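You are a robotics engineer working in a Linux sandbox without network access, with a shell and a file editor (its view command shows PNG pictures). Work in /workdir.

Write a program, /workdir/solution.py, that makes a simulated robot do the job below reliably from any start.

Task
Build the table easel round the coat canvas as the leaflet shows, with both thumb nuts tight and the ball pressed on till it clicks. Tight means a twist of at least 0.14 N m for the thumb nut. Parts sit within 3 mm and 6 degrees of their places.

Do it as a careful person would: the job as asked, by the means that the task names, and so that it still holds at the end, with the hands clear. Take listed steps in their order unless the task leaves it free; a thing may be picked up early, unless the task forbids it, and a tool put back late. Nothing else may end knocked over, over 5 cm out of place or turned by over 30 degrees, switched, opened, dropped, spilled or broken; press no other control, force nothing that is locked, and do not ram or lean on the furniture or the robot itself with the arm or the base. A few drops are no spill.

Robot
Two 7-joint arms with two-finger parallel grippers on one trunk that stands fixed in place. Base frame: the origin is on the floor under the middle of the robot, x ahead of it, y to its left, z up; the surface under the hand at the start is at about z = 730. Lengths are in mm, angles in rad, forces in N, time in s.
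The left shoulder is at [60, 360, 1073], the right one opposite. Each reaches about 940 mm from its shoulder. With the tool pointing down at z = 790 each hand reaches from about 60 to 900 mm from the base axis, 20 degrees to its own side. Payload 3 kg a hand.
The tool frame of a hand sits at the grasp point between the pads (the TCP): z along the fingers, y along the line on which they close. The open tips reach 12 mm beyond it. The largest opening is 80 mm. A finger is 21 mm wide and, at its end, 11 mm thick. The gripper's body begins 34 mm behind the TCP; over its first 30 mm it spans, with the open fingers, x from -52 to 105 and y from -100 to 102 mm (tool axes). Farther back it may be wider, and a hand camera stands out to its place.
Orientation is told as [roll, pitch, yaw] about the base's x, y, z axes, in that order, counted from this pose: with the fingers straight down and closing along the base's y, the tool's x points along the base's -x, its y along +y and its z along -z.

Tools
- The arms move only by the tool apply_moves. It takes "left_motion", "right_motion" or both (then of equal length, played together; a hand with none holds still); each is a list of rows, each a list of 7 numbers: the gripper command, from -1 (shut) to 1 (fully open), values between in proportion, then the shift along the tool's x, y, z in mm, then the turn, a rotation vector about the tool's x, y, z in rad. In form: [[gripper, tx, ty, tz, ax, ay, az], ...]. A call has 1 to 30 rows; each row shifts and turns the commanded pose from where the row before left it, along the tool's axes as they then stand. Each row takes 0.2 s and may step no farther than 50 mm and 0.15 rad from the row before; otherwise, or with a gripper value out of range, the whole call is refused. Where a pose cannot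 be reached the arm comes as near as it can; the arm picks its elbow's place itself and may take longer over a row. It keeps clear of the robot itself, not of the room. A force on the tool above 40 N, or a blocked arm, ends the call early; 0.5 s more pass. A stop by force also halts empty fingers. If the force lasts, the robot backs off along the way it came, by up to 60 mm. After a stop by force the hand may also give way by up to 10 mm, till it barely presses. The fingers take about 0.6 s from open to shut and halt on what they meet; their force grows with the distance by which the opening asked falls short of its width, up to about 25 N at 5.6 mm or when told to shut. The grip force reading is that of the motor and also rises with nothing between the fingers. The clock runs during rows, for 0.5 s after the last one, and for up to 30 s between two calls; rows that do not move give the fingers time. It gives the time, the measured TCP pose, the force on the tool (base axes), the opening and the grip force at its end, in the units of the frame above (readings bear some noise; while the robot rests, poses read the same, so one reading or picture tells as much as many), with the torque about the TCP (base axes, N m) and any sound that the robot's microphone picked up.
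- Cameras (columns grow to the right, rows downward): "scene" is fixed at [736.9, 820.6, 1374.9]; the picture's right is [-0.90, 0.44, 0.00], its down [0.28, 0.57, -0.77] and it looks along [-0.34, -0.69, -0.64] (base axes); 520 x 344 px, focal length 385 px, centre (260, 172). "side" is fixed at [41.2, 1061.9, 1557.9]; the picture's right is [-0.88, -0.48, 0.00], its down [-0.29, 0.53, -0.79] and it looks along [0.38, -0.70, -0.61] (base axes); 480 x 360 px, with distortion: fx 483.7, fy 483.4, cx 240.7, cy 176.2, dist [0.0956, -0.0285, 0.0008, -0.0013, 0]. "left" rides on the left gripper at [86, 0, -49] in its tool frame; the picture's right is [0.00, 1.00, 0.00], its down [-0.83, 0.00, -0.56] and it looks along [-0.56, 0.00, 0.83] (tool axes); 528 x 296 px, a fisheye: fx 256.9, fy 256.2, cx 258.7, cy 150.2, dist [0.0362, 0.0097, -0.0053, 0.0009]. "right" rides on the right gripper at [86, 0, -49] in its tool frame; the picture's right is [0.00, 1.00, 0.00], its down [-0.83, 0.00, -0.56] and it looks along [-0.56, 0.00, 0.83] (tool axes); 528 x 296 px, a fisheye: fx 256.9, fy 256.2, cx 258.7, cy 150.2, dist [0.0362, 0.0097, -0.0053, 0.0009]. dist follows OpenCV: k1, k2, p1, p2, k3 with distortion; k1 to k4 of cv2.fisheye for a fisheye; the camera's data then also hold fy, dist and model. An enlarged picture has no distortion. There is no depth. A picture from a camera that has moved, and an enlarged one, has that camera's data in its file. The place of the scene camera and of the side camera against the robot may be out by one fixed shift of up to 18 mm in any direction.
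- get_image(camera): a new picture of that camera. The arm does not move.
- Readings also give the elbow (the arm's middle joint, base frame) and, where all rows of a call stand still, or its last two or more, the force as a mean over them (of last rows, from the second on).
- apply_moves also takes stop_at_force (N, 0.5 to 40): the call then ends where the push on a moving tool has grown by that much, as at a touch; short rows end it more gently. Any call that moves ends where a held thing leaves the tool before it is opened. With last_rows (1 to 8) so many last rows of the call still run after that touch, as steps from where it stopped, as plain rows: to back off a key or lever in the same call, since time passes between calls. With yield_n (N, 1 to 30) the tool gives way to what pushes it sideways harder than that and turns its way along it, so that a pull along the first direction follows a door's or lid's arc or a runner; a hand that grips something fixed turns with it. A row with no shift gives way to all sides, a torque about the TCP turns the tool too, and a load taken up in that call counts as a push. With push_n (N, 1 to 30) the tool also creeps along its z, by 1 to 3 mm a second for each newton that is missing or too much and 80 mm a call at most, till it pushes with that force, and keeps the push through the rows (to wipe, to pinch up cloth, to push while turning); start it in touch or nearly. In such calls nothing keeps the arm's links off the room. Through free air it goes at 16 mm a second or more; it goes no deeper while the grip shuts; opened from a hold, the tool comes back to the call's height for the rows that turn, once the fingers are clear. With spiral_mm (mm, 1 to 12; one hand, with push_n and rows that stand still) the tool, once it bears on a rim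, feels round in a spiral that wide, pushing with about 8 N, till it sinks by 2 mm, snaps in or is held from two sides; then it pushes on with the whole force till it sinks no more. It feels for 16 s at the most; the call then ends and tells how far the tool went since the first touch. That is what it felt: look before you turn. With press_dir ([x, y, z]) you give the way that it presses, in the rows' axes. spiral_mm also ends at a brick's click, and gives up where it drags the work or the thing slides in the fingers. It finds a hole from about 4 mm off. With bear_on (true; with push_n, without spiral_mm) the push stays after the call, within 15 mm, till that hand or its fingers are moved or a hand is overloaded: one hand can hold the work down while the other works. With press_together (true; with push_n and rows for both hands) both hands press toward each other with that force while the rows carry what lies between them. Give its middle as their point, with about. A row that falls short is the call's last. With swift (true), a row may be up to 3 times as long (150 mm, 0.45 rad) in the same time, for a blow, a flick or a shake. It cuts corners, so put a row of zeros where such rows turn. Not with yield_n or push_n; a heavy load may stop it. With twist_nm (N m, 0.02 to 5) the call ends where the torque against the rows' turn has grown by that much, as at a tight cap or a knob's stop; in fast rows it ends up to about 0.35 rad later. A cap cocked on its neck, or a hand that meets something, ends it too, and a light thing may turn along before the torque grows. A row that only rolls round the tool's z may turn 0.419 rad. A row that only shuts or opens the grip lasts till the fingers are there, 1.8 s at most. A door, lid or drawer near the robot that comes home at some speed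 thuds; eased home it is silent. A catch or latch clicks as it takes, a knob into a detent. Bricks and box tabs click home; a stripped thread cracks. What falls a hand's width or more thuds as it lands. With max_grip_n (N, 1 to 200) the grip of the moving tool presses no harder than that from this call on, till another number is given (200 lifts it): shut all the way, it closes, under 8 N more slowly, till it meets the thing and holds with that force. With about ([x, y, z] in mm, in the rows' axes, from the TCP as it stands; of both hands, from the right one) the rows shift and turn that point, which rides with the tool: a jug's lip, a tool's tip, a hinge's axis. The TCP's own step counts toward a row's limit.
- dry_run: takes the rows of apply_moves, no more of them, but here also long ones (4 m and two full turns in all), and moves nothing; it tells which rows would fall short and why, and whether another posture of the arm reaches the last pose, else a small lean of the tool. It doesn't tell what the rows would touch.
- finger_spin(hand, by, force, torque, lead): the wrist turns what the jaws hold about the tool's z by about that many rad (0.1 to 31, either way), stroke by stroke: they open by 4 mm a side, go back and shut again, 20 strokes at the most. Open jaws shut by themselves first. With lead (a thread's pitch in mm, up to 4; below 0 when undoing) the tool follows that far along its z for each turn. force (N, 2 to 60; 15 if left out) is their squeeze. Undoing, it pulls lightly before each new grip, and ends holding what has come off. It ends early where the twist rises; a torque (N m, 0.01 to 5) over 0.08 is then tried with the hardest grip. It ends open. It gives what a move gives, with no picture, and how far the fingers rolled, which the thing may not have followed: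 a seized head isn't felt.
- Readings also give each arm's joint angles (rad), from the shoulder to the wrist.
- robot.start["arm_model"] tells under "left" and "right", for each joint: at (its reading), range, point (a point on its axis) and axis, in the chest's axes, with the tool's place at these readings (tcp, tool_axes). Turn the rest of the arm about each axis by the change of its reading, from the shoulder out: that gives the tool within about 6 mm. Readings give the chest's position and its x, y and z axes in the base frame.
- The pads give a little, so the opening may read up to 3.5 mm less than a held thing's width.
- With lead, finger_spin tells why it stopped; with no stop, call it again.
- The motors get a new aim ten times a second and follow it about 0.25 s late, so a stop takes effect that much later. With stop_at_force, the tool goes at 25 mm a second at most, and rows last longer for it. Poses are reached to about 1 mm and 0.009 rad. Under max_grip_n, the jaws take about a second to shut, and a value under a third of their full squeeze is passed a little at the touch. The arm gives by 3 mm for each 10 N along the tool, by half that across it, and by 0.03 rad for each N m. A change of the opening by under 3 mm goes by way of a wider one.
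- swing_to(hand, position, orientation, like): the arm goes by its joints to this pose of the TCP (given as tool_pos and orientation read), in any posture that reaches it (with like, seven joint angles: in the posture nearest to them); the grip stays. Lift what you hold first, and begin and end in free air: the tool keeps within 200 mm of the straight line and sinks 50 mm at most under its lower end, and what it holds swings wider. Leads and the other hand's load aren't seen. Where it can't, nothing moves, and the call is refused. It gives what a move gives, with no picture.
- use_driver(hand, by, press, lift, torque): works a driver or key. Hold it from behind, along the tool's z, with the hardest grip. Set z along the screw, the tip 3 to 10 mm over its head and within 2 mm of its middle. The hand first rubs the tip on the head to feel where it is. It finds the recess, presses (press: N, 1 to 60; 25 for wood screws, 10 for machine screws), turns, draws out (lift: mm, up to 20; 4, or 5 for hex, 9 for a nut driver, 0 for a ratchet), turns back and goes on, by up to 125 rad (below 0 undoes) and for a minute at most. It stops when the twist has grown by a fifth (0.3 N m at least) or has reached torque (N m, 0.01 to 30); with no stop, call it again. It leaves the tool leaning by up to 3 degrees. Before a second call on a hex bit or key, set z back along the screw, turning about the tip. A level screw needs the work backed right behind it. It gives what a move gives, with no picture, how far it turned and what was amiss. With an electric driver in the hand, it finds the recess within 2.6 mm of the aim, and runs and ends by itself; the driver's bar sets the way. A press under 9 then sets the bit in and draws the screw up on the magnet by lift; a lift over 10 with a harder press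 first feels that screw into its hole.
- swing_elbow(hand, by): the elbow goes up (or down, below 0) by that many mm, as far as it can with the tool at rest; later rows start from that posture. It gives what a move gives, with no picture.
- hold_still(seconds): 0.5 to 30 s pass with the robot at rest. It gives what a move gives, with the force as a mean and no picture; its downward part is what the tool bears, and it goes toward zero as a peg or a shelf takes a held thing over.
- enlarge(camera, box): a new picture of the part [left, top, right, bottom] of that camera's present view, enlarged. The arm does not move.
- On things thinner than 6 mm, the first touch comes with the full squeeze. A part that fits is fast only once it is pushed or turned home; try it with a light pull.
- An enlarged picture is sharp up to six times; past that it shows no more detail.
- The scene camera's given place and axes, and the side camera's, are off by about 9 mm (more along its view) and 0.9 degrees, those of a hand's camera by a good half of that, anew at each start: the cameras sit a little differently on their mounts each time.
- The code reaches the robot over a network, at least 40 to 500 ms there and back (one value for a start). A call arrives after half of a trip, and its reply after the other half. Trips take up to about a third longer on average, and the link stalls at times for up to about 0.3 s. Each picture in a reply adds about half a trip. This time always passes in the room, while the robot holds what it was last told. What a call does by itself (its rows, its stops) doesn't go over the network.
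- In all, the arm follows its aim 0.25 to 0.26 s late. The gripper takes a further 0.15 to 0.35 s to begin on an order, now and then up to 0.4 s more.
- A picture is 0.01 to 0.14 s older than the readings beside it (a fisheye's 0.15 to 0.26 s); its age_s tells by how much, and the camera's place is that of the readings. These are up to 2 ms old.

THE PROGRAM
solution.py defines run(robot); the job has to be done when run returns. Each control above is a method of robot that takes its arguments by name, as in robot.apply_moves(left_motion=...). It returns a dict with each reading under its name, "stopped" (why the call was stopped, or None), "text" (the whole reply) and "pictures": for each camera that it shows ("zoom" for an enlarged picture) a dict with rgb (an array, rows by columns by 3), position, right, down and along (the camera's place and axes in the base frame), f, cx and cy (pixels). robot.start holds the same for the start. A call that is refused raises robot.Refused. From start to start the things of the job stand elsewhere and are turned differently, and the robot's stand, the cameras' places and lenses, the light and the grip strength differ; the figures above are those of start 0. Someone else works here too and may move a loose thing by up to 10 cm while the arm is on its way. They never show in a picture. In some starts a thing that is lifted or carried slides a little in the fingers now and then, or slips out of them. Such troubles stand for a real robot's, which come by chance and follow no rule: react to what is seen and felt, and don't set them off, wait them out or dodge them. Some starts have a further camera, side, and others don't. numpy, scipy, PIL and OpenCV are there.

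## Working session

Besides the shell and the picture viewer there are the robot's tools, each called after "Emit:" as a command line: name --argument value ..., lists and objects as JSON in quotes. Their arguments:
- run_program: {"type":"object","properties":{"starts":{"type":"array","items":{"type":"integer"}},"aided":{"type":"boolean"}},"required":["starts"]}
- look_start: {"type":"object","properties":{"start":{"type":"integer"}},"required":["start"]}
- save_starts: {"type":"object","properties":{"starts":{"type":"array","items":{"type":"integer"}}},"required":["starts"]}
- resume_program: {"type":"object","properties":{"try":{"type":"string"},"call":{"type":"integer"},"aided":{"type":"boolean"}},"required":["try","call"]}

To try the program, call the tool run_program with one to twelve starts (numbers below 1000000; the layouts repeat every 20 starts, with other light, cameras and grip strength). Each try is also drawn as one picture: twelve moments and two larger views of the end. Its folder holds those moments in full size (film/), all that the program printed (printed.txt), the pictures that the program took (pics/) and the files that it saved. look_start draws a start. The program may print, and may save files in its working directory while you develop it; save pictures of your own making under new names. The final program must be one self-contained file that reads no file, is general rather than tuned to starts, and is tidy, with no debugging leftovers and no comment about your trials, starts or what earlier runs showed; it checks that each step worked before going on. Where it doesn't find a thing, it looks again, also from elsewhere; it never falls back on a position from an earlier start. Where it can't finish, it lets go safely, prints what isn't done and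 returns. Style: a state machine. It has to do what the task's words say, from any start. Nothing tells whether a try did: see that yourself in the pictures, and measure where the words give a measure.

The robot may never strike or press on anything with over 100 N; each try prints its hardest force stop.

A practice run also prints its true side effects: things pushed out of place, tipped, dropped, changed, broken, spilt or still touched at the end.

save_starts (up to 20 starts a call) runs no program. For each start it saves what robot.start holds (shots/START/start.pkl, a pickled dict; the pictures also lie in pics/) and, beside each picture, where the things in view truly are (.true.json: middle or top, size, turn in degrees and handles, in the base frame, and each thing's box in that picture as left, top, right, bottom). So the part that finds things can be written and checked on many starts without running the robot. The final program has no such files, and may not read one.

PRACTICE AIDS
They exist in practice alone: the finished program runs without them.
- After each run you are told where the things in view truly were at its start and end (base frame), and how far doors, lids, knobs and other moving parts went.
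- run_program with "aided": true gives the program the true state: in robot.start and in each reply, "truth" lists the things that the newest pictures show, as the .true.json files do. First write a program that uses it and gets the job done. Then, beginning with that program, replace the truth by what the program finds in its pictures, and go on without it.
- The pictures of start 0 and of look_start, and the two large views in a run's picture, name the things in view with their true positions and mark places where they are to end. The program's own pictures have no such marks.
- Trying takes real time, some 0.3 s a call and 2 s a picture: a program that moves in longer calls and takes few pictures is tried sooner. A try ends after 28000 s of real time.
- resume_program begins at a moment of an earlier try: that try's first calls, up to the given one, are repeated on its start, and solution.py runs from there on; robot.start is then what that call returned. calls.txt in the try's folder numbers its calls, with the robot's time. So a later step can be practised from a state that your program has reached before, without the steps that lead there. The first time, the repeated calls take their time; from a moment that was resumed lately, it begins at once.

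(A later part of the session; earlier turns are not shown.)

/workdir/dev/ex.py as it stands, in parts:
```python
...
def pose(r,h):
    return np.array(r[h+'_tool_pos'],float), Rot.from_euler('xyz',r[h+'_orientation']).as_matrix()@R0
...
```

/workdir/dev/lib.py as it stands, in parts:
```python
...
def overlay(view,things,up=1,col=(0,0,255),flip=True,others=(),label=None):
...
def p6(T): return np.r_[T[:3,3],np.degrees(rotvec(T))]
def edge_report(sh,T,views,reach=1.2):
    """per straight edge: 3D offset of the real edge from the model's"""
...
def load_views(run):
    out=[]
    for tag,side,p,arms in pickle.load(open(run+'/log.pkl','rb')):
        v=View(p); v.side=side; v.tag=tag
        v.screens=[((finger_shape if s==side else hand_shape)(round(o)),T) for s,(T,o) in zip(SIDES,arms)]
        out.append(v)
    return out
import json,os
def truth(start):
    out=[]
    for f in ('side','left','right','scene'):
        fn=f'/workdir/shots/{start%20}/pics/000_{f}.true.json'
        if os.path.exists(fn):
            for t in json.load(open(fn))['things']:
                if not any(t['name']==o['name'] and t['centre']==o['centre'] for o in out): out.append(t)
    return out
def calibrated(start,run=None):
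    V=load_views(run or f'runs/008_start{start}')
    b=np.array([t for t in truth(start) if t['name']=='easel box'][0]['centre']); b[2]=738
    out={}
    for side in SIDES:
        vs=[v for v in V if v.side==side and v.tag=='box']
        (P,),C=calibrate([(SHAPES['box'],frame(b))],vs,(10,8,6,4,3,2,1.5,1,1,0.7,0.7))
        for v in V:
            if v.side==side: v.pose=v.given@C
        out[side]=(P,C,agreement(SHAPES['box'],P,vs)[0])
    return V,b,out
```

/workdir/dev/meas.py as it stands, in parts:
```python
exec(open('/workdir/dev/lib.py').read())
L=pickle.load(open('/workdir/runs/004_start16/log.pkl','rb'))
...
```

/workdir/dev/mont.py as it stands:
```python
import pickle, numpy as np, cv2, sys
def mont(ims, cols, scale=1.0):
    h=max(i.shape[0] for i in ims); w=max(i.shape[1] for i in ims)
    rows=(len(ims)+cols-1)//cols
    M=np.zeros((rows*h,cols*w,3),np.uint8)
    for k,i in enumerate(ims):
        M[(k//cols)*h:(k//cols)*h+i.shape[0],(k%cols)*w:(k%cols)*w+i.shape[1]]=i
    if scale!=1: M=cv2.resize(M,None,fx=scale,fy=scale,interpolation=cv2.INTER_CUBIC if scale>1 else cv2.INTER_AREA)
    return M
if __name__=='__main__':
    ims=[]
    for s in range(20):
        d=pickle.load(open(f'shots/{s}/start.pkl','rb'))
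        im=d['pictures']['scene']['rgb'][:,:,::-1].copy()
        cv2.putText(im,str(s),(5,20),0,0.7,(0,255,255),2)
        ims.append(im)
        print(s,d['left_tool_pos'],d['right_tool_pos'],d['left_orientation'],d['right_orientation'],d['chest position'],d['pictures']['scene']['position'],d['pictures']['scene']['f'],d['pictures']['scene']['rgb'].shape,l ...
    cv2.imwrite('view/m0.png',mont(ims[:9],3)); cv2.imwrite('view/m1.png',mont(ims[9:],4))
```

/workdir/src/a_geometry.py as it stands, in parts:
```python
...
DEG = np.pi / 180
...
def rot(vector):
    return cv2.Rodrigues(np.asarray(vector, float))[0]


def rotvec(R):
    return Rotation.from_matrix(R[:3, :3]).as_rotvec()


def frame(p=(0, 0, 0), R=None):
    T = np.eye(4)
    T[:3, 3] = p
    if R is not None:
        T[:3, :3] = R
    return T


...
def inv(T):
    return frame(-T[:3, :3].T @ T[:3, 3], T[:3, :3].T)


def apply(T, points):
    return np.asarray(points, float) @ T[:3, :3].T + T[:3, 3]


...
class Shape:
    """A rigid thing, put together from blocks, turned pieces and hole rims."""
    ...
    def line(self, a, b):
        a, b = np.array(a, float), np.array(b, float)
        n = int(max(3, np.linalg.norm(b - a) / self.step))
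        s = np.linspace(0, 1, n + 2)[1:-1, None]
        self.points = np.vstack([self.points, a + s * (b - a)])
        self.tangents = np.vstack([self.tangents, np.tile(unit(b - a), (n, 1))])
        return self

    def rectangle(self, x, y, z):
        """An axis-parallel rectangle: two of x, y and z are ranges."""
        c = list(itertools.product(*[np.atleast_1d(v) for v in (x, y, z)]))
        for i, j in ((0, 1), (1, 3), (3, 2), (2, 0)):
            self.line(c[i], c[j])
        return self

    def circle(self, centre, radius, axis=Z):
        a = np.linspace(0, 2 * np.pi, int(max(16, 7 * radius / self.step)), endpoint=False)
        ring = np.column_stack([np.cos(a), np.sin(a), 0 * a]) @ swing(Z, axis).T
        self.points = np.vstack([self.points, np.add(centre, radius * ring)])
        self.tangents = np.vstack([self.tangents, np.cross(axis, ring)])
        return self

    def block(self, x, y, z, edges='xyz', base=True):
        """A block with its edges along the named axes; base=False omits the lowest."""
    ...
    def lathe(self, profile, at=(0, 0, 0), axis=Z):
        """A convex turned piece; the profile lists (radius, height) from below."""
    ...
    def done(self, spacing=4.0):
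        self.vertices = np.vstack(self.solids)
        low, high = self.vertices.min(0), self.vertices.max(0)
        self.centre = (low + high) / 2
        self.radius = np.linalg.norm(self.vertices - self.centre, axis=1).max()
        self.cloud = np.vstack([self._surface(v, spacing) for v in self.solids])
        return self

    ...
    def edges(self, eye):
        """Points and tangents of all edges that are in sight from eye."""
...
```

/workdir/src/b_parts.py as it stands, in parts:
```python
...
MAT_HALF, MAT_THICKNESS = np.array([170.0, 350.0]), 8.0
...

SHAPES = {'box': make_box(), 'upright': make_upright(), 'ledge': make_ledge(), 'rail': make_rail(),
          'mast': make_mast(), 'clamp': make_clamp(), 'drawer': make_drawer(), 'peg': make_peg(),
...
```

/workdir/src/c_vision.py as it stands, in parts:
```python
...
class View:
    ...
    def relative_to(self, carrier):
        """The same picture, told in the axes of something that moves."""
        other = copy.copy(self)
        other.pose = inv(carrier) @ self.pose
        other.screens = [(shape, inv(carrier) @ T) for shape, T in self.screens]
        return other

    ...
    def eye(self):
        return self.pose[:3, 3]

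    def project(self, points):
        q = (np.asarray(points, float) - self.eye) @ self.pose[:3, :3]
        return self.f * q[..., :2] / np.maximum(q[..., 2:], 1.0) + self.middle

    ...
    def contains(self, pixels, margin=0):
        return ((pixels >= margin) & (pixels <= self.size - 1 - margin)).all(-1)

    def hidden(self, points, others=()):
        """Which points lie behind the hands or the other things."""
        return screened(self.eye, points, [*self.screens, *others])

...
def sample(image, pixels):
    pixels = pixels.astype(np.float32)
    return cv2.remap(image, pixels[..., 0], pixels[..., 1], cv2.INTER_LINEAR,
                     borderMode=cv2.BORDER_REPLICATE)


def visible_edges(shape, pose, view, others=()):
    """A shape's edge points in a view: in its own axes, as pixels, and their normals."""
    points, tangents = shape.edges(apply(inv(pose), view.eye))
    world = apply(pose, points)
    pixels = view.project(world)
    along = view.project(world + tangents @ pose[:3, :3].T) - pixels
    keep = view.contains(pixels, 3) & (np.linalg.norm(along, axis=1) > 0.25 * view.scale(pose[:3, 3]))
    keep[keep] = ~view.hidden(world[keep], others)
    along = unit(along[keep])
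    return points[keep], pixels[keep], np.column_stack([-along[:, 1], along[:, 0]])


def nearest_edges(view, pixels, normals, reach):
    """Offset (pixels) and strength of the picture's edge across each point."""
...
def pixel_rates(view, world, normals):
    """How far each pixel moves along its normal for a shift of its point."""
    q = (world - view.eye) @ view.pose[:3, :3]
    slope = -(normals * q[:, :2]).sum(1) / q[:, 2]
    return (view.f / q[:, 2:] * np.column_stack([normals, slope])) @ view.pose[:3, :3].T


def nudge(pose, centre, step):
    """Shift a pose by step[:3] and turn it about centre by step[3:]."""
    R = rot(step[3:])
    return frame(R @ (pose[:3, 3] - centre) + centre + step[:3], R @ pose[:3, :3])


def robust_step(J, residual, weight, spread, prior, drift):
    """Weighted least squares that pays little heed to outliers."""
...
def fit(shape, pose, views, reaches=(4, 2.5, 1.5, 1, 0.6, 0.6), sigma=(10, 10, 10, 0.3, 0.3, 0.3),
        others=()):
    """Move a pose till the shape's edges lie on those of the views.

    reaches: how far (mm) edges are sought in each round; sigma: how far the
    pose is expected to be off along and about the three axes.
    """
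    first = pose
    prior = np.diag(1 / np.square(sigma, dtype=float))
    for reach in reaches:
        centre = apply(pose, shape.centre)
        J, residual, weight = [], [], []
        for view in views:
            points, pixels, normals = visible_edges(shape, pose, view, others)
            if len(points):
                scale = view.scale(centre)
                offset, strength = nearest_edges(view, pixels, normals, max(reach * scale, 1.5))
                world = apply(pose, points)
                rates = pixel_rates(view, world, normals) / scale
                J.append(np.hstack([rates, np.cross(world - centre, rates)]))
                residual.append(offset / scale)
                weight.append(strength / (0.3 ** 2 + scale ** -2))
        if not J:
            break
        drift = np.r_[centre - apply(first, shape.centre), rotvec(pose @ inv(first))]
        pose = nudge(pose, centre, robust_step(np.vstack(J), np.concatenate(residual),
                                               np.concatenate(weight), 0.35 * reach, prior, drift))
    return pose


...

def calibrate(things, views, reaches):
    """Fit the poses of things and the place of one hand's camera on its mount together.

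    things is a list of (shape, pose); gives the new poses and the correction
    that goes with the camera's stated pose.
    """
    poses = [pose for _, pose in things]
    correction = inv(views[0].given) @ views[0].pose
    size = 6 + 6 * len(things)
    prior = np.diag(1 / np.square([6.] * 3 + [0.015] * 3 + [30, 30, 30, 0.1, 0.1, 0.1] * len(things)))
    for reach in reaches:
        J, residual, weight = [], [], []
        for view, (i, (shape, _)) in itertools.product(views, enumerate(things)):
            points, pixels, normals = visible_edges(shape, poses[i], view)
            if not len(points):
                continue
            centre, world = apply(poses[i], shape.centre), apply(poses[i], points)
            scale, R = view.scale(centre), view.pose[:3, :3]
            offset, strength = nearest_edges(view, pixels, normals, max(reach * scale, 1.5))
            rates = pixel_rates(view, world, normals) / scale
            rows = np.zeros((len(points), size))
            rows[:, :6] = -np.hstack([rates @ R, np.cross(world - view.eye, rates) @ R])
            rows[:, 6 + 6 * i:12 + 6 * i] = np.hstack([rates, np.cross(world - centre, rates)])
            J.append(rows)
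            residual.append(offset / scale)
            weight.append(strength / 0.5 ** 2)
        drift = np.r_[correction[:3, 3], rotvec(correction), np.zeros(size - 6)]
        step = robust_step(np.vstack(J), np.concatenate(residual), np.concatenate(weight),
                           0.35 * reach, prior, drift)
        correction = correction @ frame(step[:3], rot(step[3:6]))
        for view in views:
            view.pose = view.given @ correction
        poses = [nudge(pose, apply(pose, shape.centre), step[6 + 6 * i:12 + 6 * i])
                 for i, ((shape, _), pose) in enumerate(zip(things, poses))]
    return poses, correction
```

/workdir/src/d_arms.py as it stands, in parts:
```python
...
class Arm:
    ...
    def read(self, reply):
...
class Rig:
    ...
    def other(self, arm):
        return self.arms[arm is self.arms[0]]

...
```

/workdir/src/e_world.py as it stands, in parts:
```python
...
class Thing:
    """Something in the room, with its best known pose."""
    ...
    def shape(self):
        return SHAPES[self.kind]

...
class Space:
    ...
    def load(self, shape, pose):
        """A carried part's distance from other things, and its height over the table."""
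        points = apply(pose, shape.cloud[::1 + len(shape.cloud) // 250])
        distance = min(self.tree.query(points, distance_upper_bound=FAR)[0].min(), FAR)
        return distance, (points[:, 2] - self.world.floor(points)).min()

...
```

View /workdir/view/a.png

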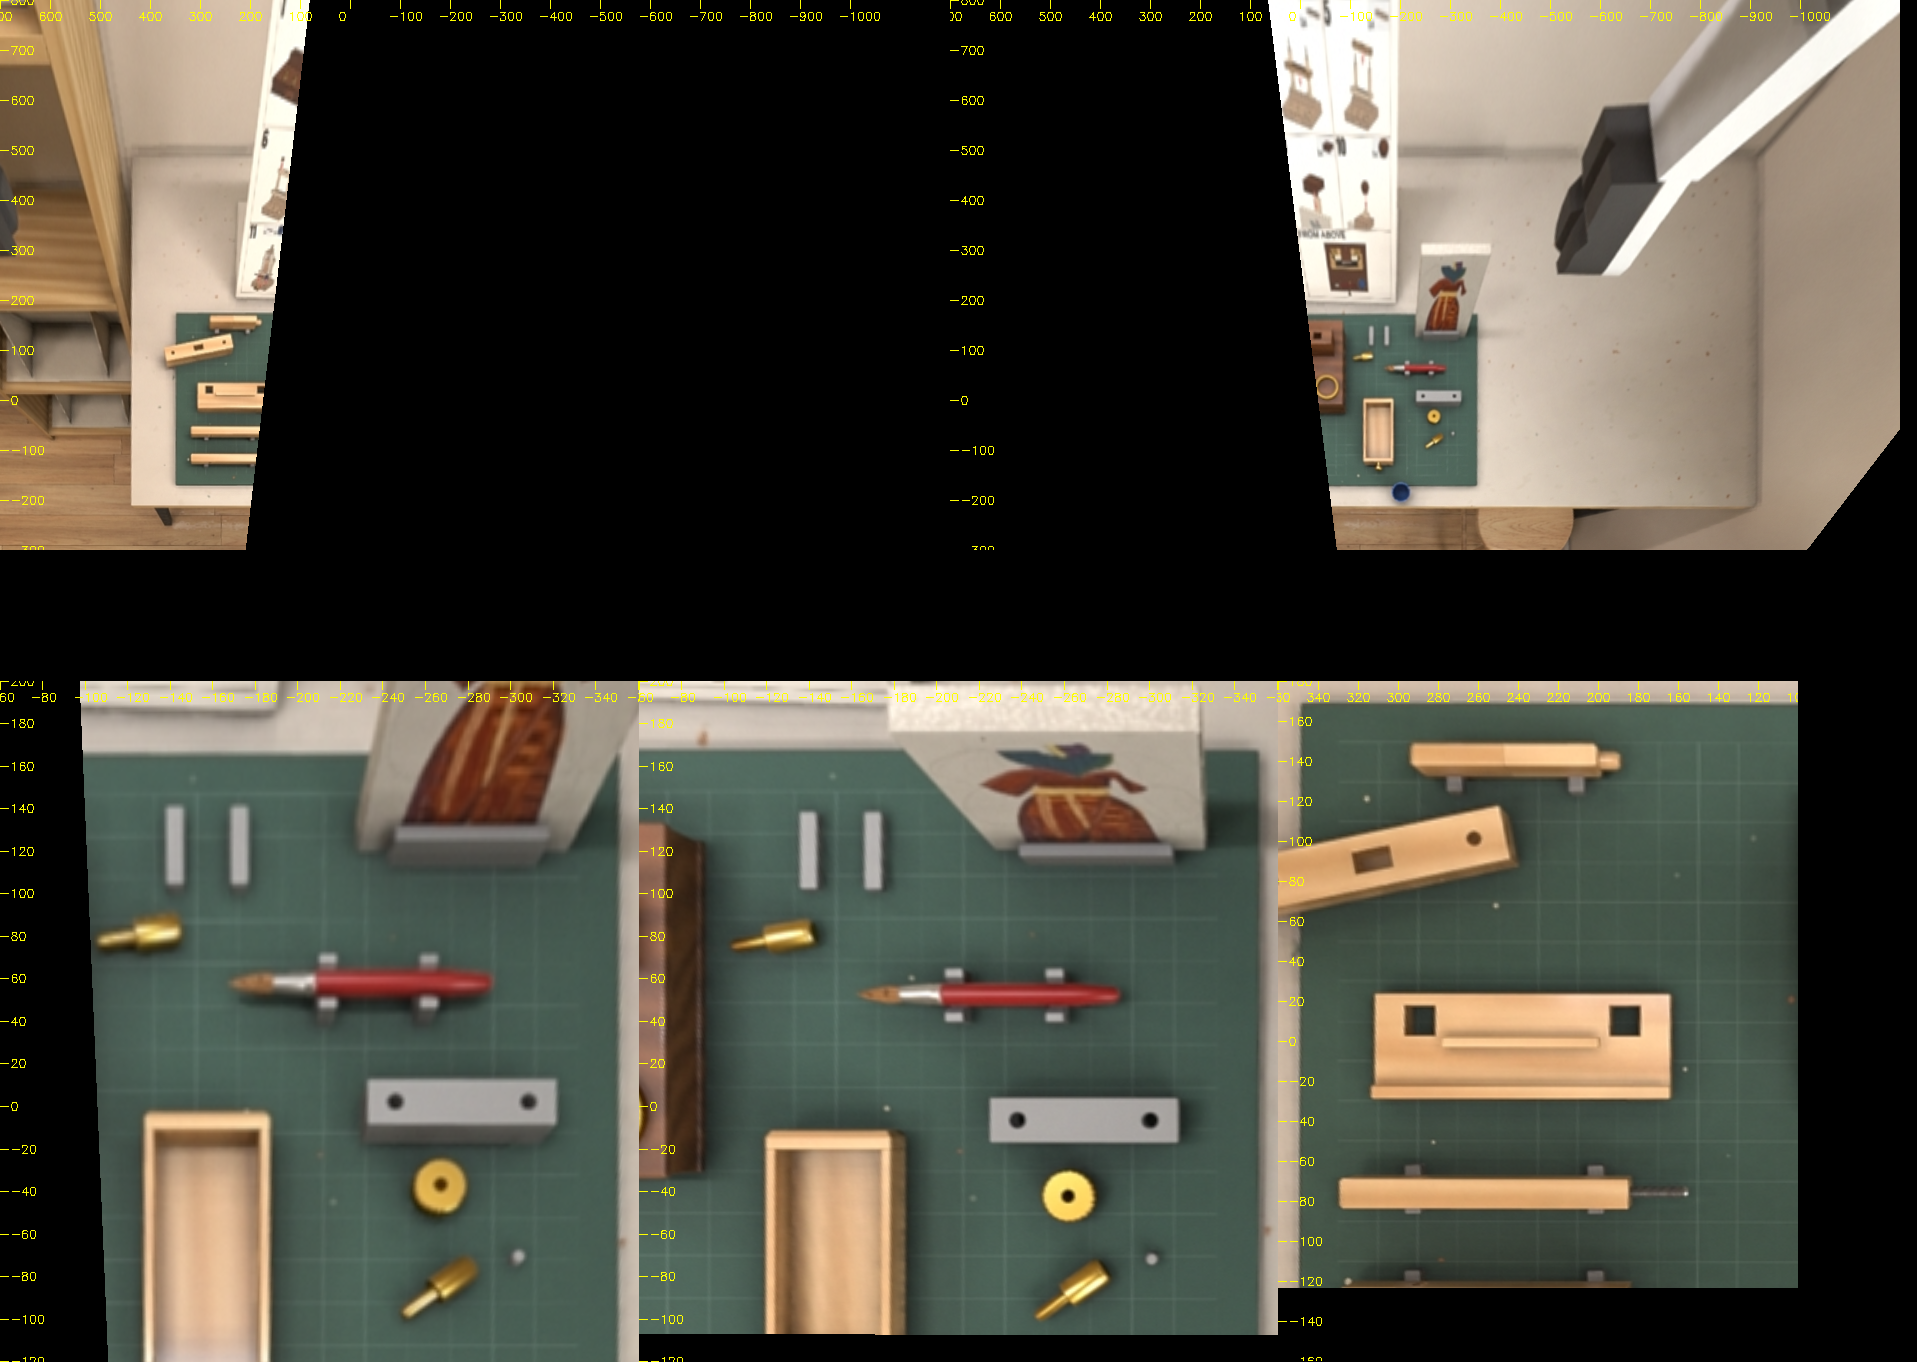

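```bash
cd /workdir && python3 - <<'E'
s=open('src/b_parts.py').read()
s=s.replace("SHAPES = {",'''def make_mat():
    """The work mat with its grey rests; the origin is the middle of its top."""
    (x, y), s = MAT_HALF, Shape(8.0)
    s.rectangle((-x, x), (-y, y), 0)
    for side in (-1, 1):
        s.block((-x, x), (side * y - side, side * y), (-MAT_THICKNESS, 0), edges='')
        s.block((side * x - side, side * x), (-y, y), (-MAT_THICKNESS, 0), edges='')
    s.step = 4.0
    s.block((-16, 6), (-312, -228), (0, 20), base=False)
    for y in (-139, -169):
        s.block((101, 137), (y - 4, y + 4), (0, 6), base=False)
    for x in (117.5, 142.5):
        s.block((x - 4, x + 4), (-310, -240), (0, 14), base=False)
    for x, y in (*itertools.product((-125, -73), (202, 290)), (135, 210), (135, 270), (53, -205), (53, -251)):
        s.block((x - 12, x + 12), (y - 4, y + 4), (0, 8), edges='')
    for x, y in itertools.product((43.5, 62.5), (-205, -251)):
        s.block((x - 2.5, x + 2.5), (y - 4, y + 4), (8, 15), edges='')
    return s.lathe([(3, 0), (3, 8)], (-74, -299, 0)).done()


SHAPES = {'mat': make_mat(), ''')
open('src/b_parts.py','w').write(s)
s=open('src/c_vision.py').read()
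s=s[:s.index('def calibrate(')]+'''def calibrate(things, views, reaches):
    """Fit the poses of things and the places of the hands' cameras on their mounts together.

    Moves the things and the views; gives the corrections of the cameras' stated poses.
    """
    corrections = {view.side: inv(view.given) @ view.pose for view in views}
    column = {key: 6 * i for i, key in enumerate([*corrections, *things])}
    size = 6 * len(column)
    sigma = [6, 6, 6, 0.012, 0.012, 0.012] * len(corrections) + [20, 20, 20, 0.1, 0.1, 0.1] * len(things)
    for reach in reaches:
        J, residual, weight = [], [], []
        for view, thing in itertools.product(views, things):
            others = [(other.shape, other.pose) for other in things
                      if other is not thing and other.kind in ('box', 'canvas')]
            points, pixels, normals = visible_edges(thing.shape, thing.pose, view, others)
            if not len(points):
                continue
            world, scale, R = apply(thing.pose, points), view.scale(thing.centre), view.pose[:3, :3]
            offset, strength = nearest_edges(view, pixels, normals, max(reach * scale, 1.5))
            rates = pixel_rates(view, world, normals) / scale
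            rows, i, j = np.zeros((len(points), size)), column[view.side], column[thing]
            rows[:, i:i + 6] = -np.hstack([rates @ R, np.cross(world - view.eye, rates) @ R])
            rows[:, j:j + 6] = np.hstack([rates, np.cross(world - thing.centre, rates)])
            J.append(rows)
            residual.append(offset / scale)
            weight.append(strength / (0.5 ** 2 + scale ** -2))
        drift = np.concatenate([np.r_[T[:3, 3], rotvec(T)] for T in corrections.values()] + [np.zeros(6)] * len(things))
        step = robust_step(np.vstack(J), np.concatenate(residual), np.concatenate(weight),
                           0.4 * reach, np.diag(1 / np.square(sigma)), drift)
        steps = {key: step[i:i + 6] for key, i in column.items()}
        corrections = {side: T @ frame(steps[side][:3], rot(steps[side][3:])) for side, T in corrections.items()}
        for view in views:
            view.pose = view.given @ corrections[view.side]
        for thing in things:
            thing.pose = nudge(thing.pose, thing.centre, steps[thing])
    return corrections
'''
s=s.replace('''    points, tangents = shape.edges(apply(inv(pose), view.eye))
    world''','''    centre = apply(pose, shape.centre)
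    if not view.contains(view.project(centre), -2 * shape.radius * view.scale(centre)):
        return np.zeros((0, 3)), np.zeros((0, 2)), np.zeros((0, 2))
    points, tangents = shape.edges(apply(inv(pose), view.eye))
    world''')
open('src/c_vision.py','w').write(s)
s=open('dev/lib.py').read()
s=s[:s.index('def calibrated')]+s[s.index('import json,os'):] if s.index('def calibrated')<s.index('import json,os') else s[:s.index('def calibrated')]
s+='''
LIE=rot(np.pi/2*X)
def kit(b):
    def lying(kind,c): return Thing(kind,frame(b+c,LIE)@frame(-SHAPES[kind].centre))
    return [Thing('mat',frame(b+(-47.5,0,0))),Thing('box',frame(b)),lying('upright',(-172.5,237,15)),lying('upright',(-120.5,237,15)),lying('mast',(87.5,236,17)),Thing('canvas',frame(b+(82.5,-275,0))),Thing('brush',frame(b+(5.5,-225,13)))]
def true_box(start):
    b=np.array([t for t in truth(start) if t['name']=='easel upright'][0]['centre'],float); u=[t['centre'] for t in truth(start) if t['name']=='easel upright']
    b=np.array([np.round((min(x[0] for x in u)+172.5-537.5)/50)*50+537.5,u[0][1]-237,738]); return b
def calibrated(start,run=None):
    V=load_views(run or f'runs/008_start{start}'); b=true_box(start); K=kit(b)
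    vs=[v for v in V if v.tag!='first']
    calibrate(K[:2],vs,(12,10,8,6,5,4))
    C=calibrate(K[:5],vs,(4,3,3,2,2,1.5,1.5,1,1,1))
    for v in V: v.pose=v.given@C[v.side]
    return V,b,K,C
'''
open('dev/lib.py','w').write(s)
E
python3 - <<'E'
exec(open('dev/lib.py').read())
for s in range(9):
    t=time.time(); V,b,K,C=calibrated(s); K0=kit(b)
    print(s,*[f'{k.centre-k0.centre} {np.degrees(rotvec(k.pose@inv(k0.pose))).round(1)}' for k,k0 in list(zip(K,K0))[:3]],p6(C['left']).round(1),round(time.time()-t,1))
    if s in(1,8):
        edge_report(SHAPES['mat'],K[0].pose,[v for v in V if v.tag!='first'],2.5)
        edge_report(SHAPES['box'],K[1].pose,[v for v in V if v.tag=='box'],2)
E
```

```text
0 [-0.42 -1.62  2.38] [-0.1  0.8 -0. ] [ 0.45 -0.4   0.63] [-0.1  0.   0. ] [ 0.33 -0.72  0.88] [ 0.4 -0.3 -0.2] [-2.1  2.9 -1.2 -0.2 -0.2  0.1] 4.9
1 [-0.58 -1.1   1.98] [-0.2  0.7  0. ] [ 0.32 -0.02  0.26] [-0.1  0.2  0.1] [ 0.13 -0.28  0.86] [ 0.3 -0.5  0.2] [-0.6  3.6  5.7  0.4 -0.   0.2] 4.8
(* -135-0.1 6-0.0) (* -143-0.0 6+0.2) (* -165-0.1 6-0.1) (* -173-0.0 6+0.1) (* -228+0.3 20-0.6) (* -240+0.4 14+1.2) (* -310+0.6 14+0.6) (* -312-0.1 20-0.7) (* -350+0.6 0-1.3) (* 350+0.3 0-0.4) (-16+1.2 * 20-2.2) (-16+0.9 -228+0.3 *) (-16+1.5 -312-0.2 *) (-170-0.2 * 0+0.4) (101+1.7 * 6+0.2) (101+1.8 -135-0.3 *) (101+1.0 -143+0.4 *) (101+1.7 -165-0.3 *) (101+1.3 -173+0.4 *) (113.5+1.2 * 14+2.0) (113.5+0.5 -240-0.5 *) (113.5+0.8 -310+0.3 *) (121.5-0.1 * 14+2.2) (121.5-0.1 -240-0.7 *) (137+1.5 * 6+0.8) (137+0.2 -135+0.1 *) (137-0.2 -143+0.0 *) (137+0.1 -165-0.0 *) (137-0.7 -173-0.1 *) (138.5+0.1 * 14-0.4) (138.5-0.3 -240-0.2 *) (138.5+0.1 -310+0.7 *) (146.5+0.2 * 14-0.2) (146.5-0.4 -240-0.1 *) (170+0.4 * 0-0.6) (6-0.4 * 20-1.5) (6-0.1 -228+0.2 *) (6-0.5 -312+0.6 *)
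(* -2.4+0.3 52-0.3) (* -9.6-0.2 52-0.1) (* -90-0.0 36-0.5) (* 36.4-0.2 52-0.1) (* 43.6+0.3 52+0.1) (* 90-0.2 36+0.3) (-29+0.3 * 42+0.0) (-32-0.4 * 42+0.1) (-44.5-0.5 * 52+0.3) (-44.5-0.6 -2.4+0.5 *) (-44.5-0.3 -9.6+0.0 *) (-44.5-0.3 36.4+0.1 *) (-44.5-0.3 43.6+0.1 *) (-49.5+0.9 * 52-0.4) (-49.5-0.5 -2.4+0.4 *) (-49.5-0.3 -9.6+0.1 *) (-49.5-0.2 36.4-0.2 *) (-49.5-0.5 43.6+0.3 *) (-63.5-0.8 * 52+1.3) (-63.5-0.0 -2.4+0.5 *) (-63.5+0.7 -9.6-0.1 *) (-63.5+0.8 36.4-0.0 *) (-63.5+0.1 43.6+0.0 *) (-68+0.6 * 42+0.0) (-68.5-0.0 * 52-0.3) (-68.5-0.0 -2.4+0.3 *) (-68.5+0.1 -9.6+0.1 *) (-68.5+0.0 36.4+0.2 *) (-68.5-0.2 43.6+0.3 *) (-71+0.1 * 42+0.0) (-77.5-0.1 * 31-0.2) (-77.5+0.1 * 36-0.2) (-77.5-0.5 * 8+0.2) (-77.5+0.0 -29-0.6 *) (-77.5+0.9 -90+0.4 *) (-77.5+0.4 29+0.4 *) (-77.5+0.7 90-0.1 *) (13.5-0.1 * 62.5-0.1) (22.1-0.2 * 61.3+0.4) (36.5-0.2 * 59.3-0.0) (45.1-0.2 * 58.1+0.3) (77.5-0.2 * 36+0.2) (77.5-0.1 -90+0.6 *) (77.5+0.0 90-0.4 *)
2 [-0.69 -1.39  2.1 ] [-0.2  0.6 -0. ] [ 0.19 -0.41  0.33] [-0.1  0.  -0. ] [ 0.39 -0.45 -0.02] [0.7 0.2 0.1] [-0.8  6.1 -1.4  0.1 -0.1 -0.4] 4.1
3 [-1.03 -1.73  1.51] [-0.2  0.5 -0. ] [ 0.17 -0.67 -0.02] [-0.1  0.2  0. ] [-0.   -0.95 -0.33] [ 0.3 -0.3  0.1] [ 5.2 -0.9 -1.9  0.2  0.3 -0.1] 4.6
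4 [-0.97 -1.57  0.39] [ 0.1  0.5 -0. ] [ 0.15 -0.35 -1.07] [-0.   0.2 -0. ] [ 0.69 -0.27 -0.38] [ 0.6 -0.5  0. ] [-0.5 -7.5  3.5  0.2 -0.  -0. ] 4.0
5 [-1.04 -1.75  0.39] [-0.1  0.2 -0.1] [ 0.36 -0.25 -0.33] [-0.1  0.  -0.1] [ 0.64  0.83 -1.62] [ 0.7 -0.7  0.1] [-2.1  1.8 -6.1  0.3 -0.2 -0.1] 5.2
6 [-1.5  -1.82  0.81] [-0.2  0.1 -0.1] [-0.61 -1.23  0.53] [ 0.1  0.5 -0.3] [-0.59 -0.49 -0.14] [ 0.6 -1.1  0.1] [ 0.4  2.8  6.1  0.6 -0.2  0.7] 4.7
7 [-0.65 -0.59  1.86] [-0.1  0.5 -0. ] [ 0.31 -0.06  0.39] [-0.   0.1 -0. ] [1.13 0.33 1.93] [ 0.8 -7.3  0.3] [ 0.2  0.4 -0.3  0.4  0.1  0.4] 3.9
8 [-1.3  -0.8   0.77] [0.  0.5 0.1] [-0.26  0.48 -0.65] [-0.   0.1  0.1] [-0.74  0.05 -0.62] [ 0.4 -0.1  0. ] [-2.7 -2.1 -1.1  0.1  0.4  0.2] 4.1
(* -135+0.1 6+0.4) (* -143-0.1 6+0.2) (* -165+0.1 6+0.3) (* -173-0.1 6+0.2) (* -228+1.1 20-0.4) (* -240+0.1 14+1.0) (* -310+0.6 14+1.1) (* -312+0.1 20-1.4) (* -350-0.1 0-2.4) (* 350+1.2 0-1.8) (-16+1.5 * 20-2.7) (-16+0.0 -228-0.0 *) (-16+1.7 -312+0.3 *) (-170-0.2 * 0-0.3) (101+1.8 * 6+0.3) (101+0.8 -135+0.3 *) (101+1.0 -143-0.2 *) (101+1.4 -165+0.2 *) (101+1.6 -173+0.3 *) (113.5-0.6 * 14+1.9) (113.5+0.8 -240-0.0 *) (113.5+0.7 -310+0.2 *) (121.5+0.3 * 14+2.9) (121.5+0.4 -240-0.5 *) (137+1.9 * 6+0.9) (137+0.1 -135+0.1 *) (137-0.1 -143-0.5 *) (137+0.7 -165-0.1 *) (137-0.7 -173-0.7 *) (138.5-0.1 * 14+0.1) (138.5-0.0 -240+0.0 *) (138.5+0.5 -310+0.5 *) (146.5+0.0 * 14-0.0) (146.5+0.2 -240+0.2 *) (170+0.8 * 0-1.2) (6+0.0 * 20-2.1) (6+0.1 -228+0.2 *) (6-0.0 -312+0.3 *)
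(* -2.4+0.3 52+0.4) (* -9.6-0.2 52-0.1) (* -90+0.2 36-0.4) (* 36.4-0.2 52-0.1) (* 43.6+0.1 52+0.7) (* 90-0.5 36+0.6) (-29+0.3 * 42+0.1) (-32-0.4 * 42+0.1) (-44.5-0.4 * 52+0.1) (-44.5-0.8 -2.4+0.4 *) (-44.5-0.2 -9.6+0.1 *) (-44.5-0.1 36.4+0.0 *) (-44.5-0.5 43.6+0.1 *) (-49.5+0.9 * 52-0.4) (-49.5-0.7 -2.4+0.4 *) (-49.5-0.3 -9.6+0.1 *) (-49.5-0.3 36.4-0.6 *) (-49.5-0.4 43.6+0.4 *) (-63.5-0.3 * 52+0.7) (-63.5+0.6 -2.4+0.4 *) (-63.5+0.8 -9.6-0.1 *) (-63.5+0.9 36.4-0.1 *) (-63.5+0.5 43.6+0.3 *) (-68+0.7 * 42-0.0) (-68.5-0.1 * 52-0.3) (-68.5-0.0 -2.4+0.1 *) (-68.5-0.1 -9.6+0.0 *) (-68.5+0.0 36.4+0.2 *) (-68.5-0.1 43.6+0.2 *) (-71+0.0 * 42+0.1) (-77.5-0.0 * 31-0.2) (-77.5-0.1 * 36-0.1) (-77.5-1.0 * 8+0.9) (-77.5+0.6 -29-0.5 *) (-77.5+0.8 -90+0.3 *) (-77.5+0.4 29+0.4 *) (-77.5+0.8 90-0.3 *) (13.5-0.1 * 62.5-0.3) (22.1+0.1 * 61.3+0.2) (36.5-0.0 * 59.3-0.3) (45.1-0.0 * 58.1+0.1) (77.5-0.1 * 36+0.1) (77.5-0.1 -90+0.6 *) (77.5-0.1 90-0.6 *)
```

```bash
cd /workdir && python3 - <<'E'
s=open('src/c_vision.py').read()
s=s.replace('''    size = 6 * len(column)
    sigma = [6, 6, 6, 0.012, 0.012, 0.012] * len(corrections) + [20, 20, 20, 0.1, 0.1, 0.1] * len(things)
''','''    size = 6 * len(column)
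    sigma = [6, 6, 6, 0.012, 0.012, 0.012] * len(corrections)
    for thing in things:
        tilt = 1e-5 if thing.kind in ('mat', 'box') else 0.03
        sigma += [20, 20, 20, tilt, tilt, 0.1]
''')
open('src/c_vision.py','w').write(s)
s=open('src/b_parts.py').read()
s=s.replace("s.block((-16, 6), (-312, -228), (0, 20), base=False)","s.block((-16, 6), (-313, -229), (0, 20), base=False)")
s=s.replace("for y in (-139, -169):\n        s.block((101, 137), (y - 4, y + 4), (0, 6), base=False)","for y in (-140, -170):\n        s.block((101, 137), (y - 4, y + 4), (0, 7), base=False)")
s=s.replace("s.block((x - 4, x + 4), (-310, -240), (0, 14), base=False)","s.block((x - 4, x + 4), (-310, -240), (0, 16), base=False)")
open('src/b_parts.py','w').write(s)
E
python3 - <<'E'
exec(open('dev/lib.py').read())
allv=[]
for s in (0,1,2,3,8):
    V,b,K,C=calibrated(s); K0=kit(b)
    vs=[v for v in V if v.tag!='first']
    calibrate(K[1:5],vs,(1.5,1.5,1,1,1))
    print(s,*[f'{k.centre-k0.centre} {np.degrees(rotvec(k.pose@inv(k0.pose))).round(1)}' for k,k0 in list(zip(K,K0))[:3]])
    allv+=[v.relative_to(K0[0].pose) for v in vs]
    if s==1: cv2.imwrite('view/a.png',mont([overlay(V[i],[(k.shape,k.pose) for k in K0],1.7) for i in (17,7)],2))
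edge_report(SHAPES['mat'],np.eye(4),allv,2.5)
E
```

```text
0 [-0.11 -0.92 -0.22] [-0.  -0.   0.1] [ 0.46 -0.37  0.68] [ 0.  -0.   0.1] [ 0.39 -0.61  1.03] [ 0.4 -0.1 -0.2]
1 [-0.07 -0.55 -0.17] [-0.   0.   0.1] [ 0.34 -0.04  0.35] [ 0.  -0.   0.1] [ 0.21 -0.22  0.92] [ 0.4 -0.5  0.2]
2 [-0.39 -0.81 -0.25] [-0. -0.  0.] [ 0.18 -0.43  0.33] [ 0. -0. -0.] [ 0.42 -0.41 -0.11] [0.7 0.2 0. ]
3 [-0.67 -1.19 -0.35] [-0.  -0.   0.1] [ 0.18 -0.65  0.01] [ 0. -0.  0.] [ 0.08 -0.84 -0.46] [ 0.4 -0.3  0.1]
8 [-0.87  0.14 -1.14] [-0.  -0.   0.1] [-0.27  0.48 -0.55] [ 0.  -0.   0.1] [-0.76  0.05 -0.46] [ 0.4 -0.1  0. ]
(* -136-0.1 7+0.2) (* -144-0.4 7+0.3) (* -166-0.1 7+0.2) (* -174-0.4 7+0.3) (* -229+1.4 20-0.8) (* -240-0.4 16+0.6) (* -310-0.2 16+0.6) (* -313-0.1 20-0.8) (* -350-0.5 0-1.8) (* 350-0.2 0-0.9) (-16+0.7 * 20-1.0) (-16+0.7 -229+0.2 *) (-16+1.3 -313-0.2 *) (-170-0.5 * 0-0.9) (101+1.0 * 7-0.2) (101+1.0 -136-0.6 *) (101+1.4 -144-0.2 *) (101+1.2 -166-0.7 *) (101+1.3 -174-0.1 *) (113.5+1.2 * 16+0.5) (113.5+1.8 -240-0.8 *) (113.5+1.5 -310-0.4 *) (121.5-0.7 * 16+1.7) (121.5+1.0 -240+0.1 *) (121.5-0.4 -310+1.1 *) (137+0.9 * 7+0.4) (137+0.1 -136-0.2 *) (137-0.8 -144-0.2 *) (137+0.2 -166-0.3 *) (137-1.4 -174-0.5 *) (138.5-0.2 * 16+0.7) (138.5-0.3 -240+0.0 *) (138.5+0.2 -310-0.3 *) (146.5+0.0 * 16-0.4) (146.5-0.1 -240+0.4 *) (170-0.3 * 0-0.7) (6-0.7 * 20-0.1) (6-0.6 -229+0.1 *) (6-0.9 -313+1.0 *)
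```

```bash
cd /workdir && python3 - <<'E'
exec(open('dev/lib.py').read())
cal={}
for s in range(9):
    V,b,K,C=calibrated(s); cal[s]=C
pickle.dump(cal,open('dev/cal008.pkl','wb'))
E
python3 - <<'E'
exec(open('dev/lib.py').read())
cal=pickle.load(open('dev/cal008.pkl','rb'))
rng=np.random.default_rng(0)
col={'mat':(0,160,0),'table':(150,150,150),'easel upright':(120,200,255),'easel ledge':(120,200,255),'head rail':(120,200,255),'pencil drawer':(60,140,255),'canvas clamp':(0,0,200),'ball finial':(200,0,200),'brass peg':(0,255,255),'thumb nut':(255,255,0),'blue water pot':(255,80,0),'short red brush':(80,80,255)}
A=np.zeros((900,900,3),np.uint8); B=A.copy()
for s in range(9):
    V=load_views(f'runs/008_start{s}'); b=true_box(s); m=b+(-47.5,0,0)
    for v in V:
        if v.tag!='survey': continue
        v.pose=v.given@cal[s][v.side]
        L=np.log(cv2.GaussianBlur(v.rgb.astype(np.float32),(0,0),0.8)+6)
        def get(P):
            px=v.project(P); ok=v.contains(px,3)&~v.hidden(P,[(k.shape,k.pose) for k in kit(b) if k.kind in('box','canvas')])
            return sample(L,px[ok][:,None])[:,0] if ok.any() else np.zeros((0,3))
        mat=get(m+rng.uniform(-1,1,(600,3))*(165,345,0))
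        tab=get(m+np.vstack([rng.uniform((-205,-560,-8),(-180,420,-8),(40,3)),rng.uniform((-200,-600,-8),(200,-370,-8),(60,3)),rng.uniform((-200,370,-8),(200,420,-8),(30,3))]))
        if len(mat)<40: continue
        ref=np.median(mat,0)
        S=[('mat',mat[:30]),('table',tab[:40])]
        for t in truth(s):
            if t['name'] in col: S.append((t['name'],get(np.array(t['centre'])+rng.uniform(-1,1,(8,3))*(2 if t['name'] in('brass peg','short red brush') else 5))))
        for n,l in S:
            for r,g,bl in l-ref:
                cv2.circle(A,(int(250+(r-g)*350),int(600-(g-bl)*300)),1,col[n],-1)
                cv2.circle(B,(int(250+(r-bl)*250),int(650-((r+g+bl)/3)*350)),1,col[n],-1)
for k in np.arange(-1,3,0.5):
    cv2.putText(A,str(k),(int(250+k*350),890),0,0.5,(255,255,255)); cv2.putText(A,str(k),(0,int(600-k*300)),0,0.5,(255,255,255))
    cv2.putText(B,str(k),(int(250+k*250),890),0,0.5,(255,255,255)); cv2.putText(B,str(k),(0,int(650-k*350)),0,0.5,(255,255,255))
for i,(n,c) in enumerate(col.items()): cv2.putText(A,n,(40,20+18*i),0,0.5,c)
cv2.imwrite('view/a.png',mont([A,B],2,0.85))
E
```

```text
(no output)
```

View /workdir/view/a.png

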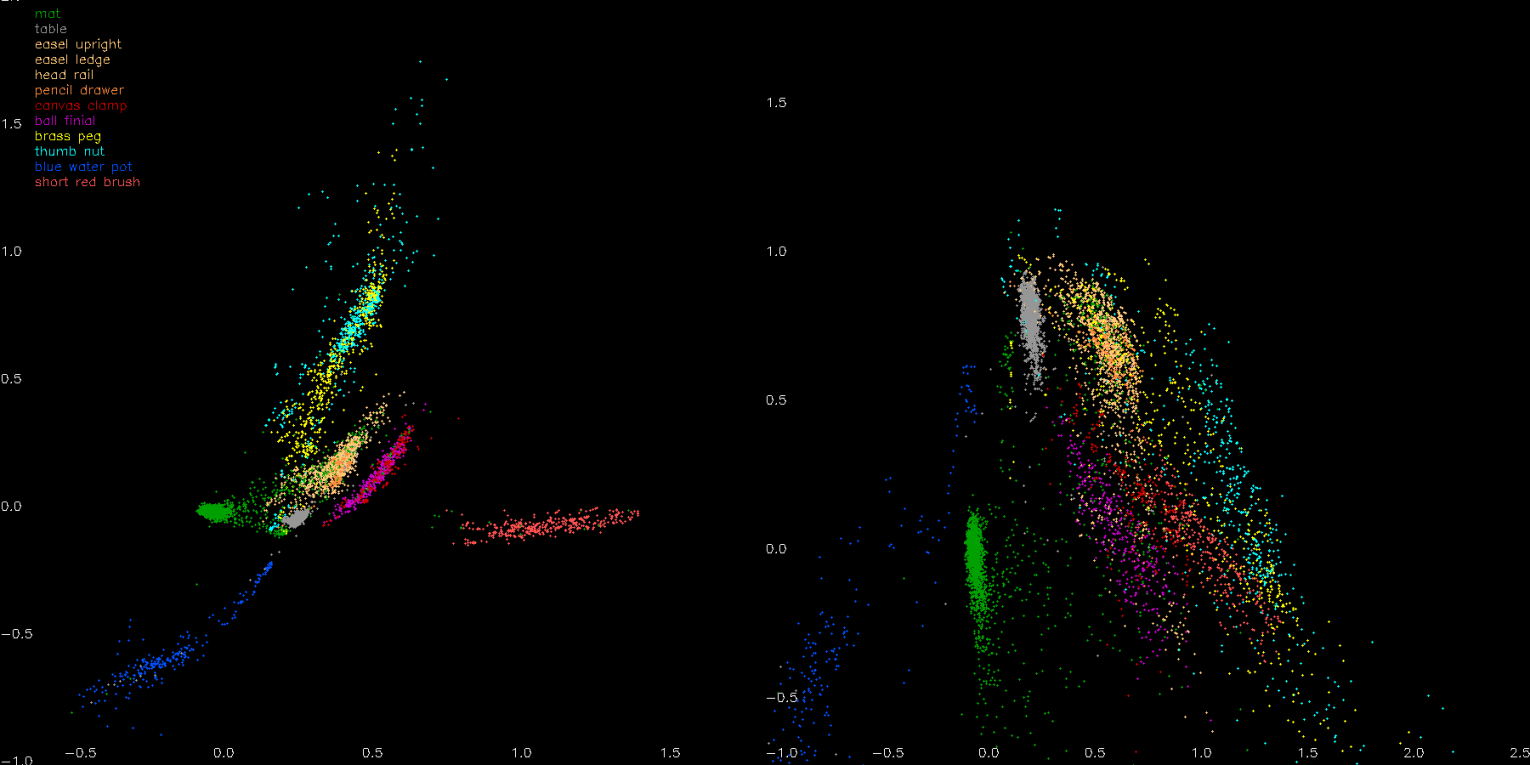

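```bash
cd /workdir && python3 - <<'E'
exec(open('dev/lib.py').read())
cal=pickle.load(open('dev/cal008.pkl','rb'))
for s in range(20):
    for t in truth(s):
        if 'leaf' in t['name']: print(s,np.array(t['centre'])-true_box(s)-(-47.5,0,0),t['yaw']+90,end='; ')
print(t['size'])
s=[s for s in range(9) if any('leaf' in t['name'] for t in truth(s))][0]
t=[t for t in truth(s) if 'leaf' in t['name']][0]; print(s,t)
V=load_views(f'runs/008_start{s}')
for v in V: v.pose=v.given@cal[s][v.side]
T=frame((*t['centre'][:2],730),rot((t['yaw']+90)*DEG*Z))
def face(v,x0,lean):
    F=T@frame((x0,0,0),rot(lean*DEG*Y))
    zs=np.arange(330,-20,-0.8); ys=np.arange(240,-240,-0.8)
    P=apply(F,np.stack(np.broadcast_arrays(0,ys[None],zs[:,None]),-1))
    px=v.project(P); return cv2.cvtColor(sample(v.rgb,px),cv2.COLOR_RGB2GRAY).astype(np.float32),v.contains(px)
best=[]
for x0 in range(-100,-75,2):
  for lean in range(10,42,1):
    F=[face(V[i],x0,lean) for i in (0,3,6,17,9,19)]
    H=[(a-cv2.GaussianBlur(a,(0,0),5))*m for a,m in F]
    best.append((sum((H[i]*H[j])[30:400,60:540].sum() for i in range(6) for j in range(i)),x0,lean))
best.sort(reverse=True); print(best[:4])
_,x0,lean=best[0]
ims=[]
for i in (0,3,6):
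    a,m=face(V[i],x0,lean); im=cv2.cvtColor((a*m).astype(np.uint8),cv2.COLOR_GRAY2BGR)
    for k in range(-240,340,20):
        r=int((330-k)/.8); cv2.line(im,(0,r),(8,r),(0,0,255)); cv2.putText(im,str(k),(10,r+4),0,0.35,(0,0,255))
        c=int((240-k)/.8); cv2.line(im,(c,0),(c,8),(0,0,255))
        if k%40==0: cv2.putText(im,str(k),(c-12,20),0,0.35,(0,0,255))
    ims.append(im)
cv2.imwrite('view/a.png',mont(ims,3))
E
```

```text
9 [328.  13. 125.] 12.0; 19 [301. -76. 125.] 6.0; [420.0, 193.0, 265.0]Traceback (most recent call last):
  File "<stdin>", line 7, in <module>
IndexError: list index out of range
```

View /workdir/view/a.png

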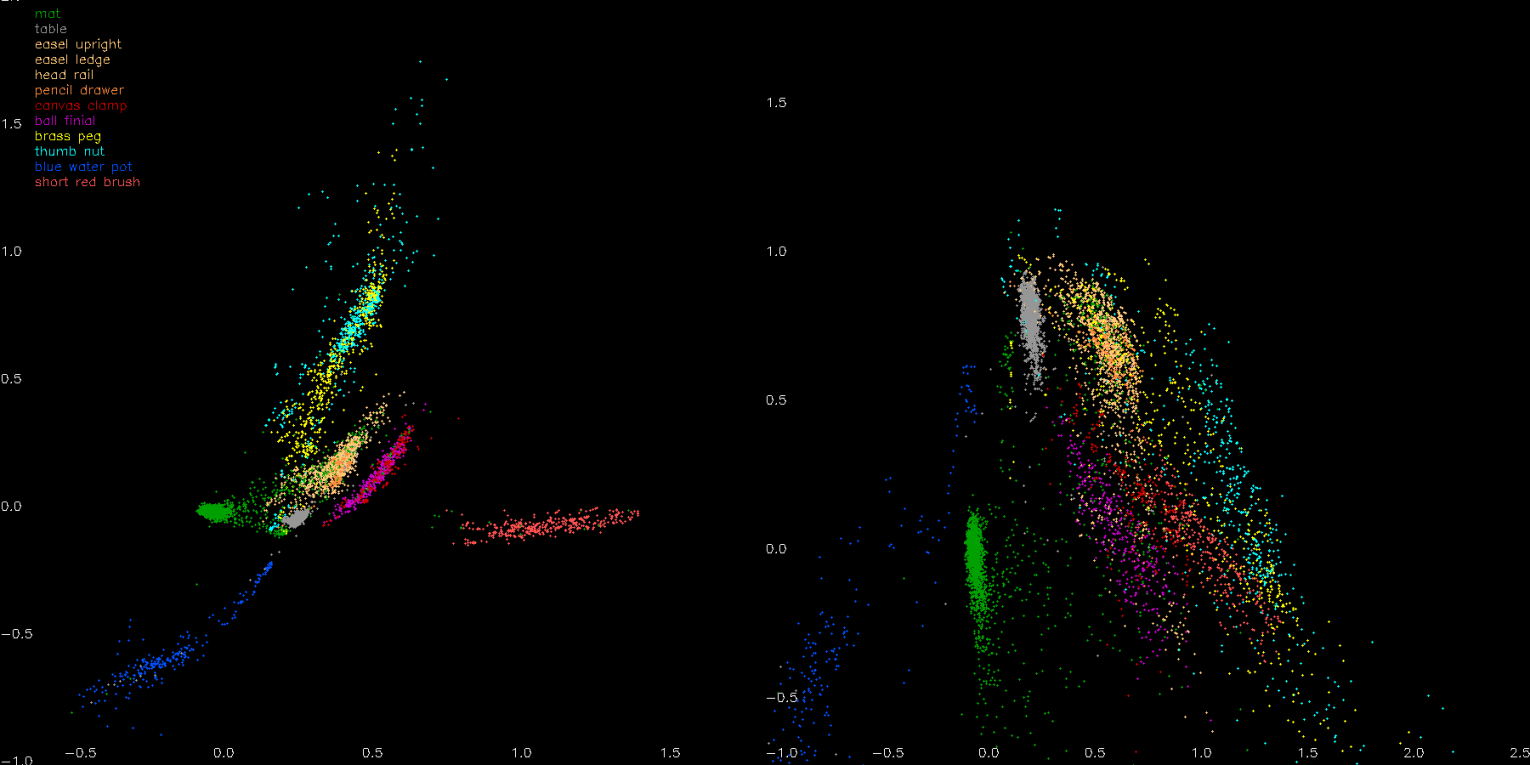

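```bash
cd /workdir && python3 - <<'E'
exec(open('dev/lib.py').read())
cal=pickle.load(open('dev/cal008.pkl','rb'))
s=1
V=load_views(f'runs/008_start{s}')
for v in V: v.pose=v.given@cal[s][v.side]
m=true_box(s)+(-47.5,0,-8)
def face(v,x0,yaw,lean,res):
    F=frame(m+(x0,0,0),rot(yaw*DEG*Z)@rot(lean*DEG*Y))
    zs=np.arange(330,-20,-res); ys=np.arange(300,-240,-res)
    P=apply(F,np.stack(np.broadcast_arrays(0,ys[None],zs[:,None]),-1))
    px=v.project(P); return cv2.cvtColor(sample(v.rgb,px),cv2.COLOR_RGB2GRAY).astype(np.float32),v.contains(px)
def sc(p,res=2.):
    F=[face(V[i],*p,res) for i in (0,3,6,17,9,19)]
    H=[np.clip(a-cv2.GaussianBlur(a,(0,0),4),-40,40)*mm for a,mm in F]
    return sum((H[i]*H[j])[int(40/res):int(310/res),int(120/res):int(420/res)].sum() for i in range(6) for j in range(i))
best=max((sc(p,4.),p) for p in itertools.product(range(195,250,5),range(-12,13,3),range(18,42,4)))
from scipy.optimize import minimize
p=minimize(lambda p:-sc(p),best[1],method='Nelder-Mead',options=dict(initial_simplex=np.array(best[1])+np.vstack([np.zeros(3),np.eye(3)*2]),xatol=.05,fatol=1e9)).x; print(best,p)
ims=[]
for i in (0,3,6):
    a,mm=face(V[i],*p,0.85); im=cv2.cvtColor((a*mm).astype(np.uint8),cv2.COLOR_GRAY2BGR)
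    for k in range(-240,340,20):
        r=int((330-k)/.85); cv2.line(im,(0,r),(8,r),(0,0,255)); cv2.putText(im,str(k),(10,r+4),0,0.35,(0,0,255))
        c=int((300-k)/.85); cv2.line(im,(c,0),(c,8),(0,0,255))
        if k%40==0: cv2.putText(im,str(k),(c-12,20),0,0.35,(0,0,255))
    ims.append(im)
cv2.imwrite('view/b.png',mont(ims,3))
a=np.mean([face(V[i],*p,0.5)[0] for i in (0,)],0)
col=np.median(a[120:620],0); row=np.median(a[:,150:700],1)
from scipy.signal import find_peaks
print(300-0.5*find_peaks(-col,prominence=10)[0],330-0.5*find_peaks(-row,prominence=10)[0])
E
```

```text
(np.float32(2.5911934e+07), (215, 0, 30)) [214.32  -0.95  30.16]
[273.5 261.  225.  216.  209.  181.  128.  100.   92.   66.5  20.  -59. ] [286.5 276.5 214.  190.  188.5 115.5 102.5  14.5   5.5]
```

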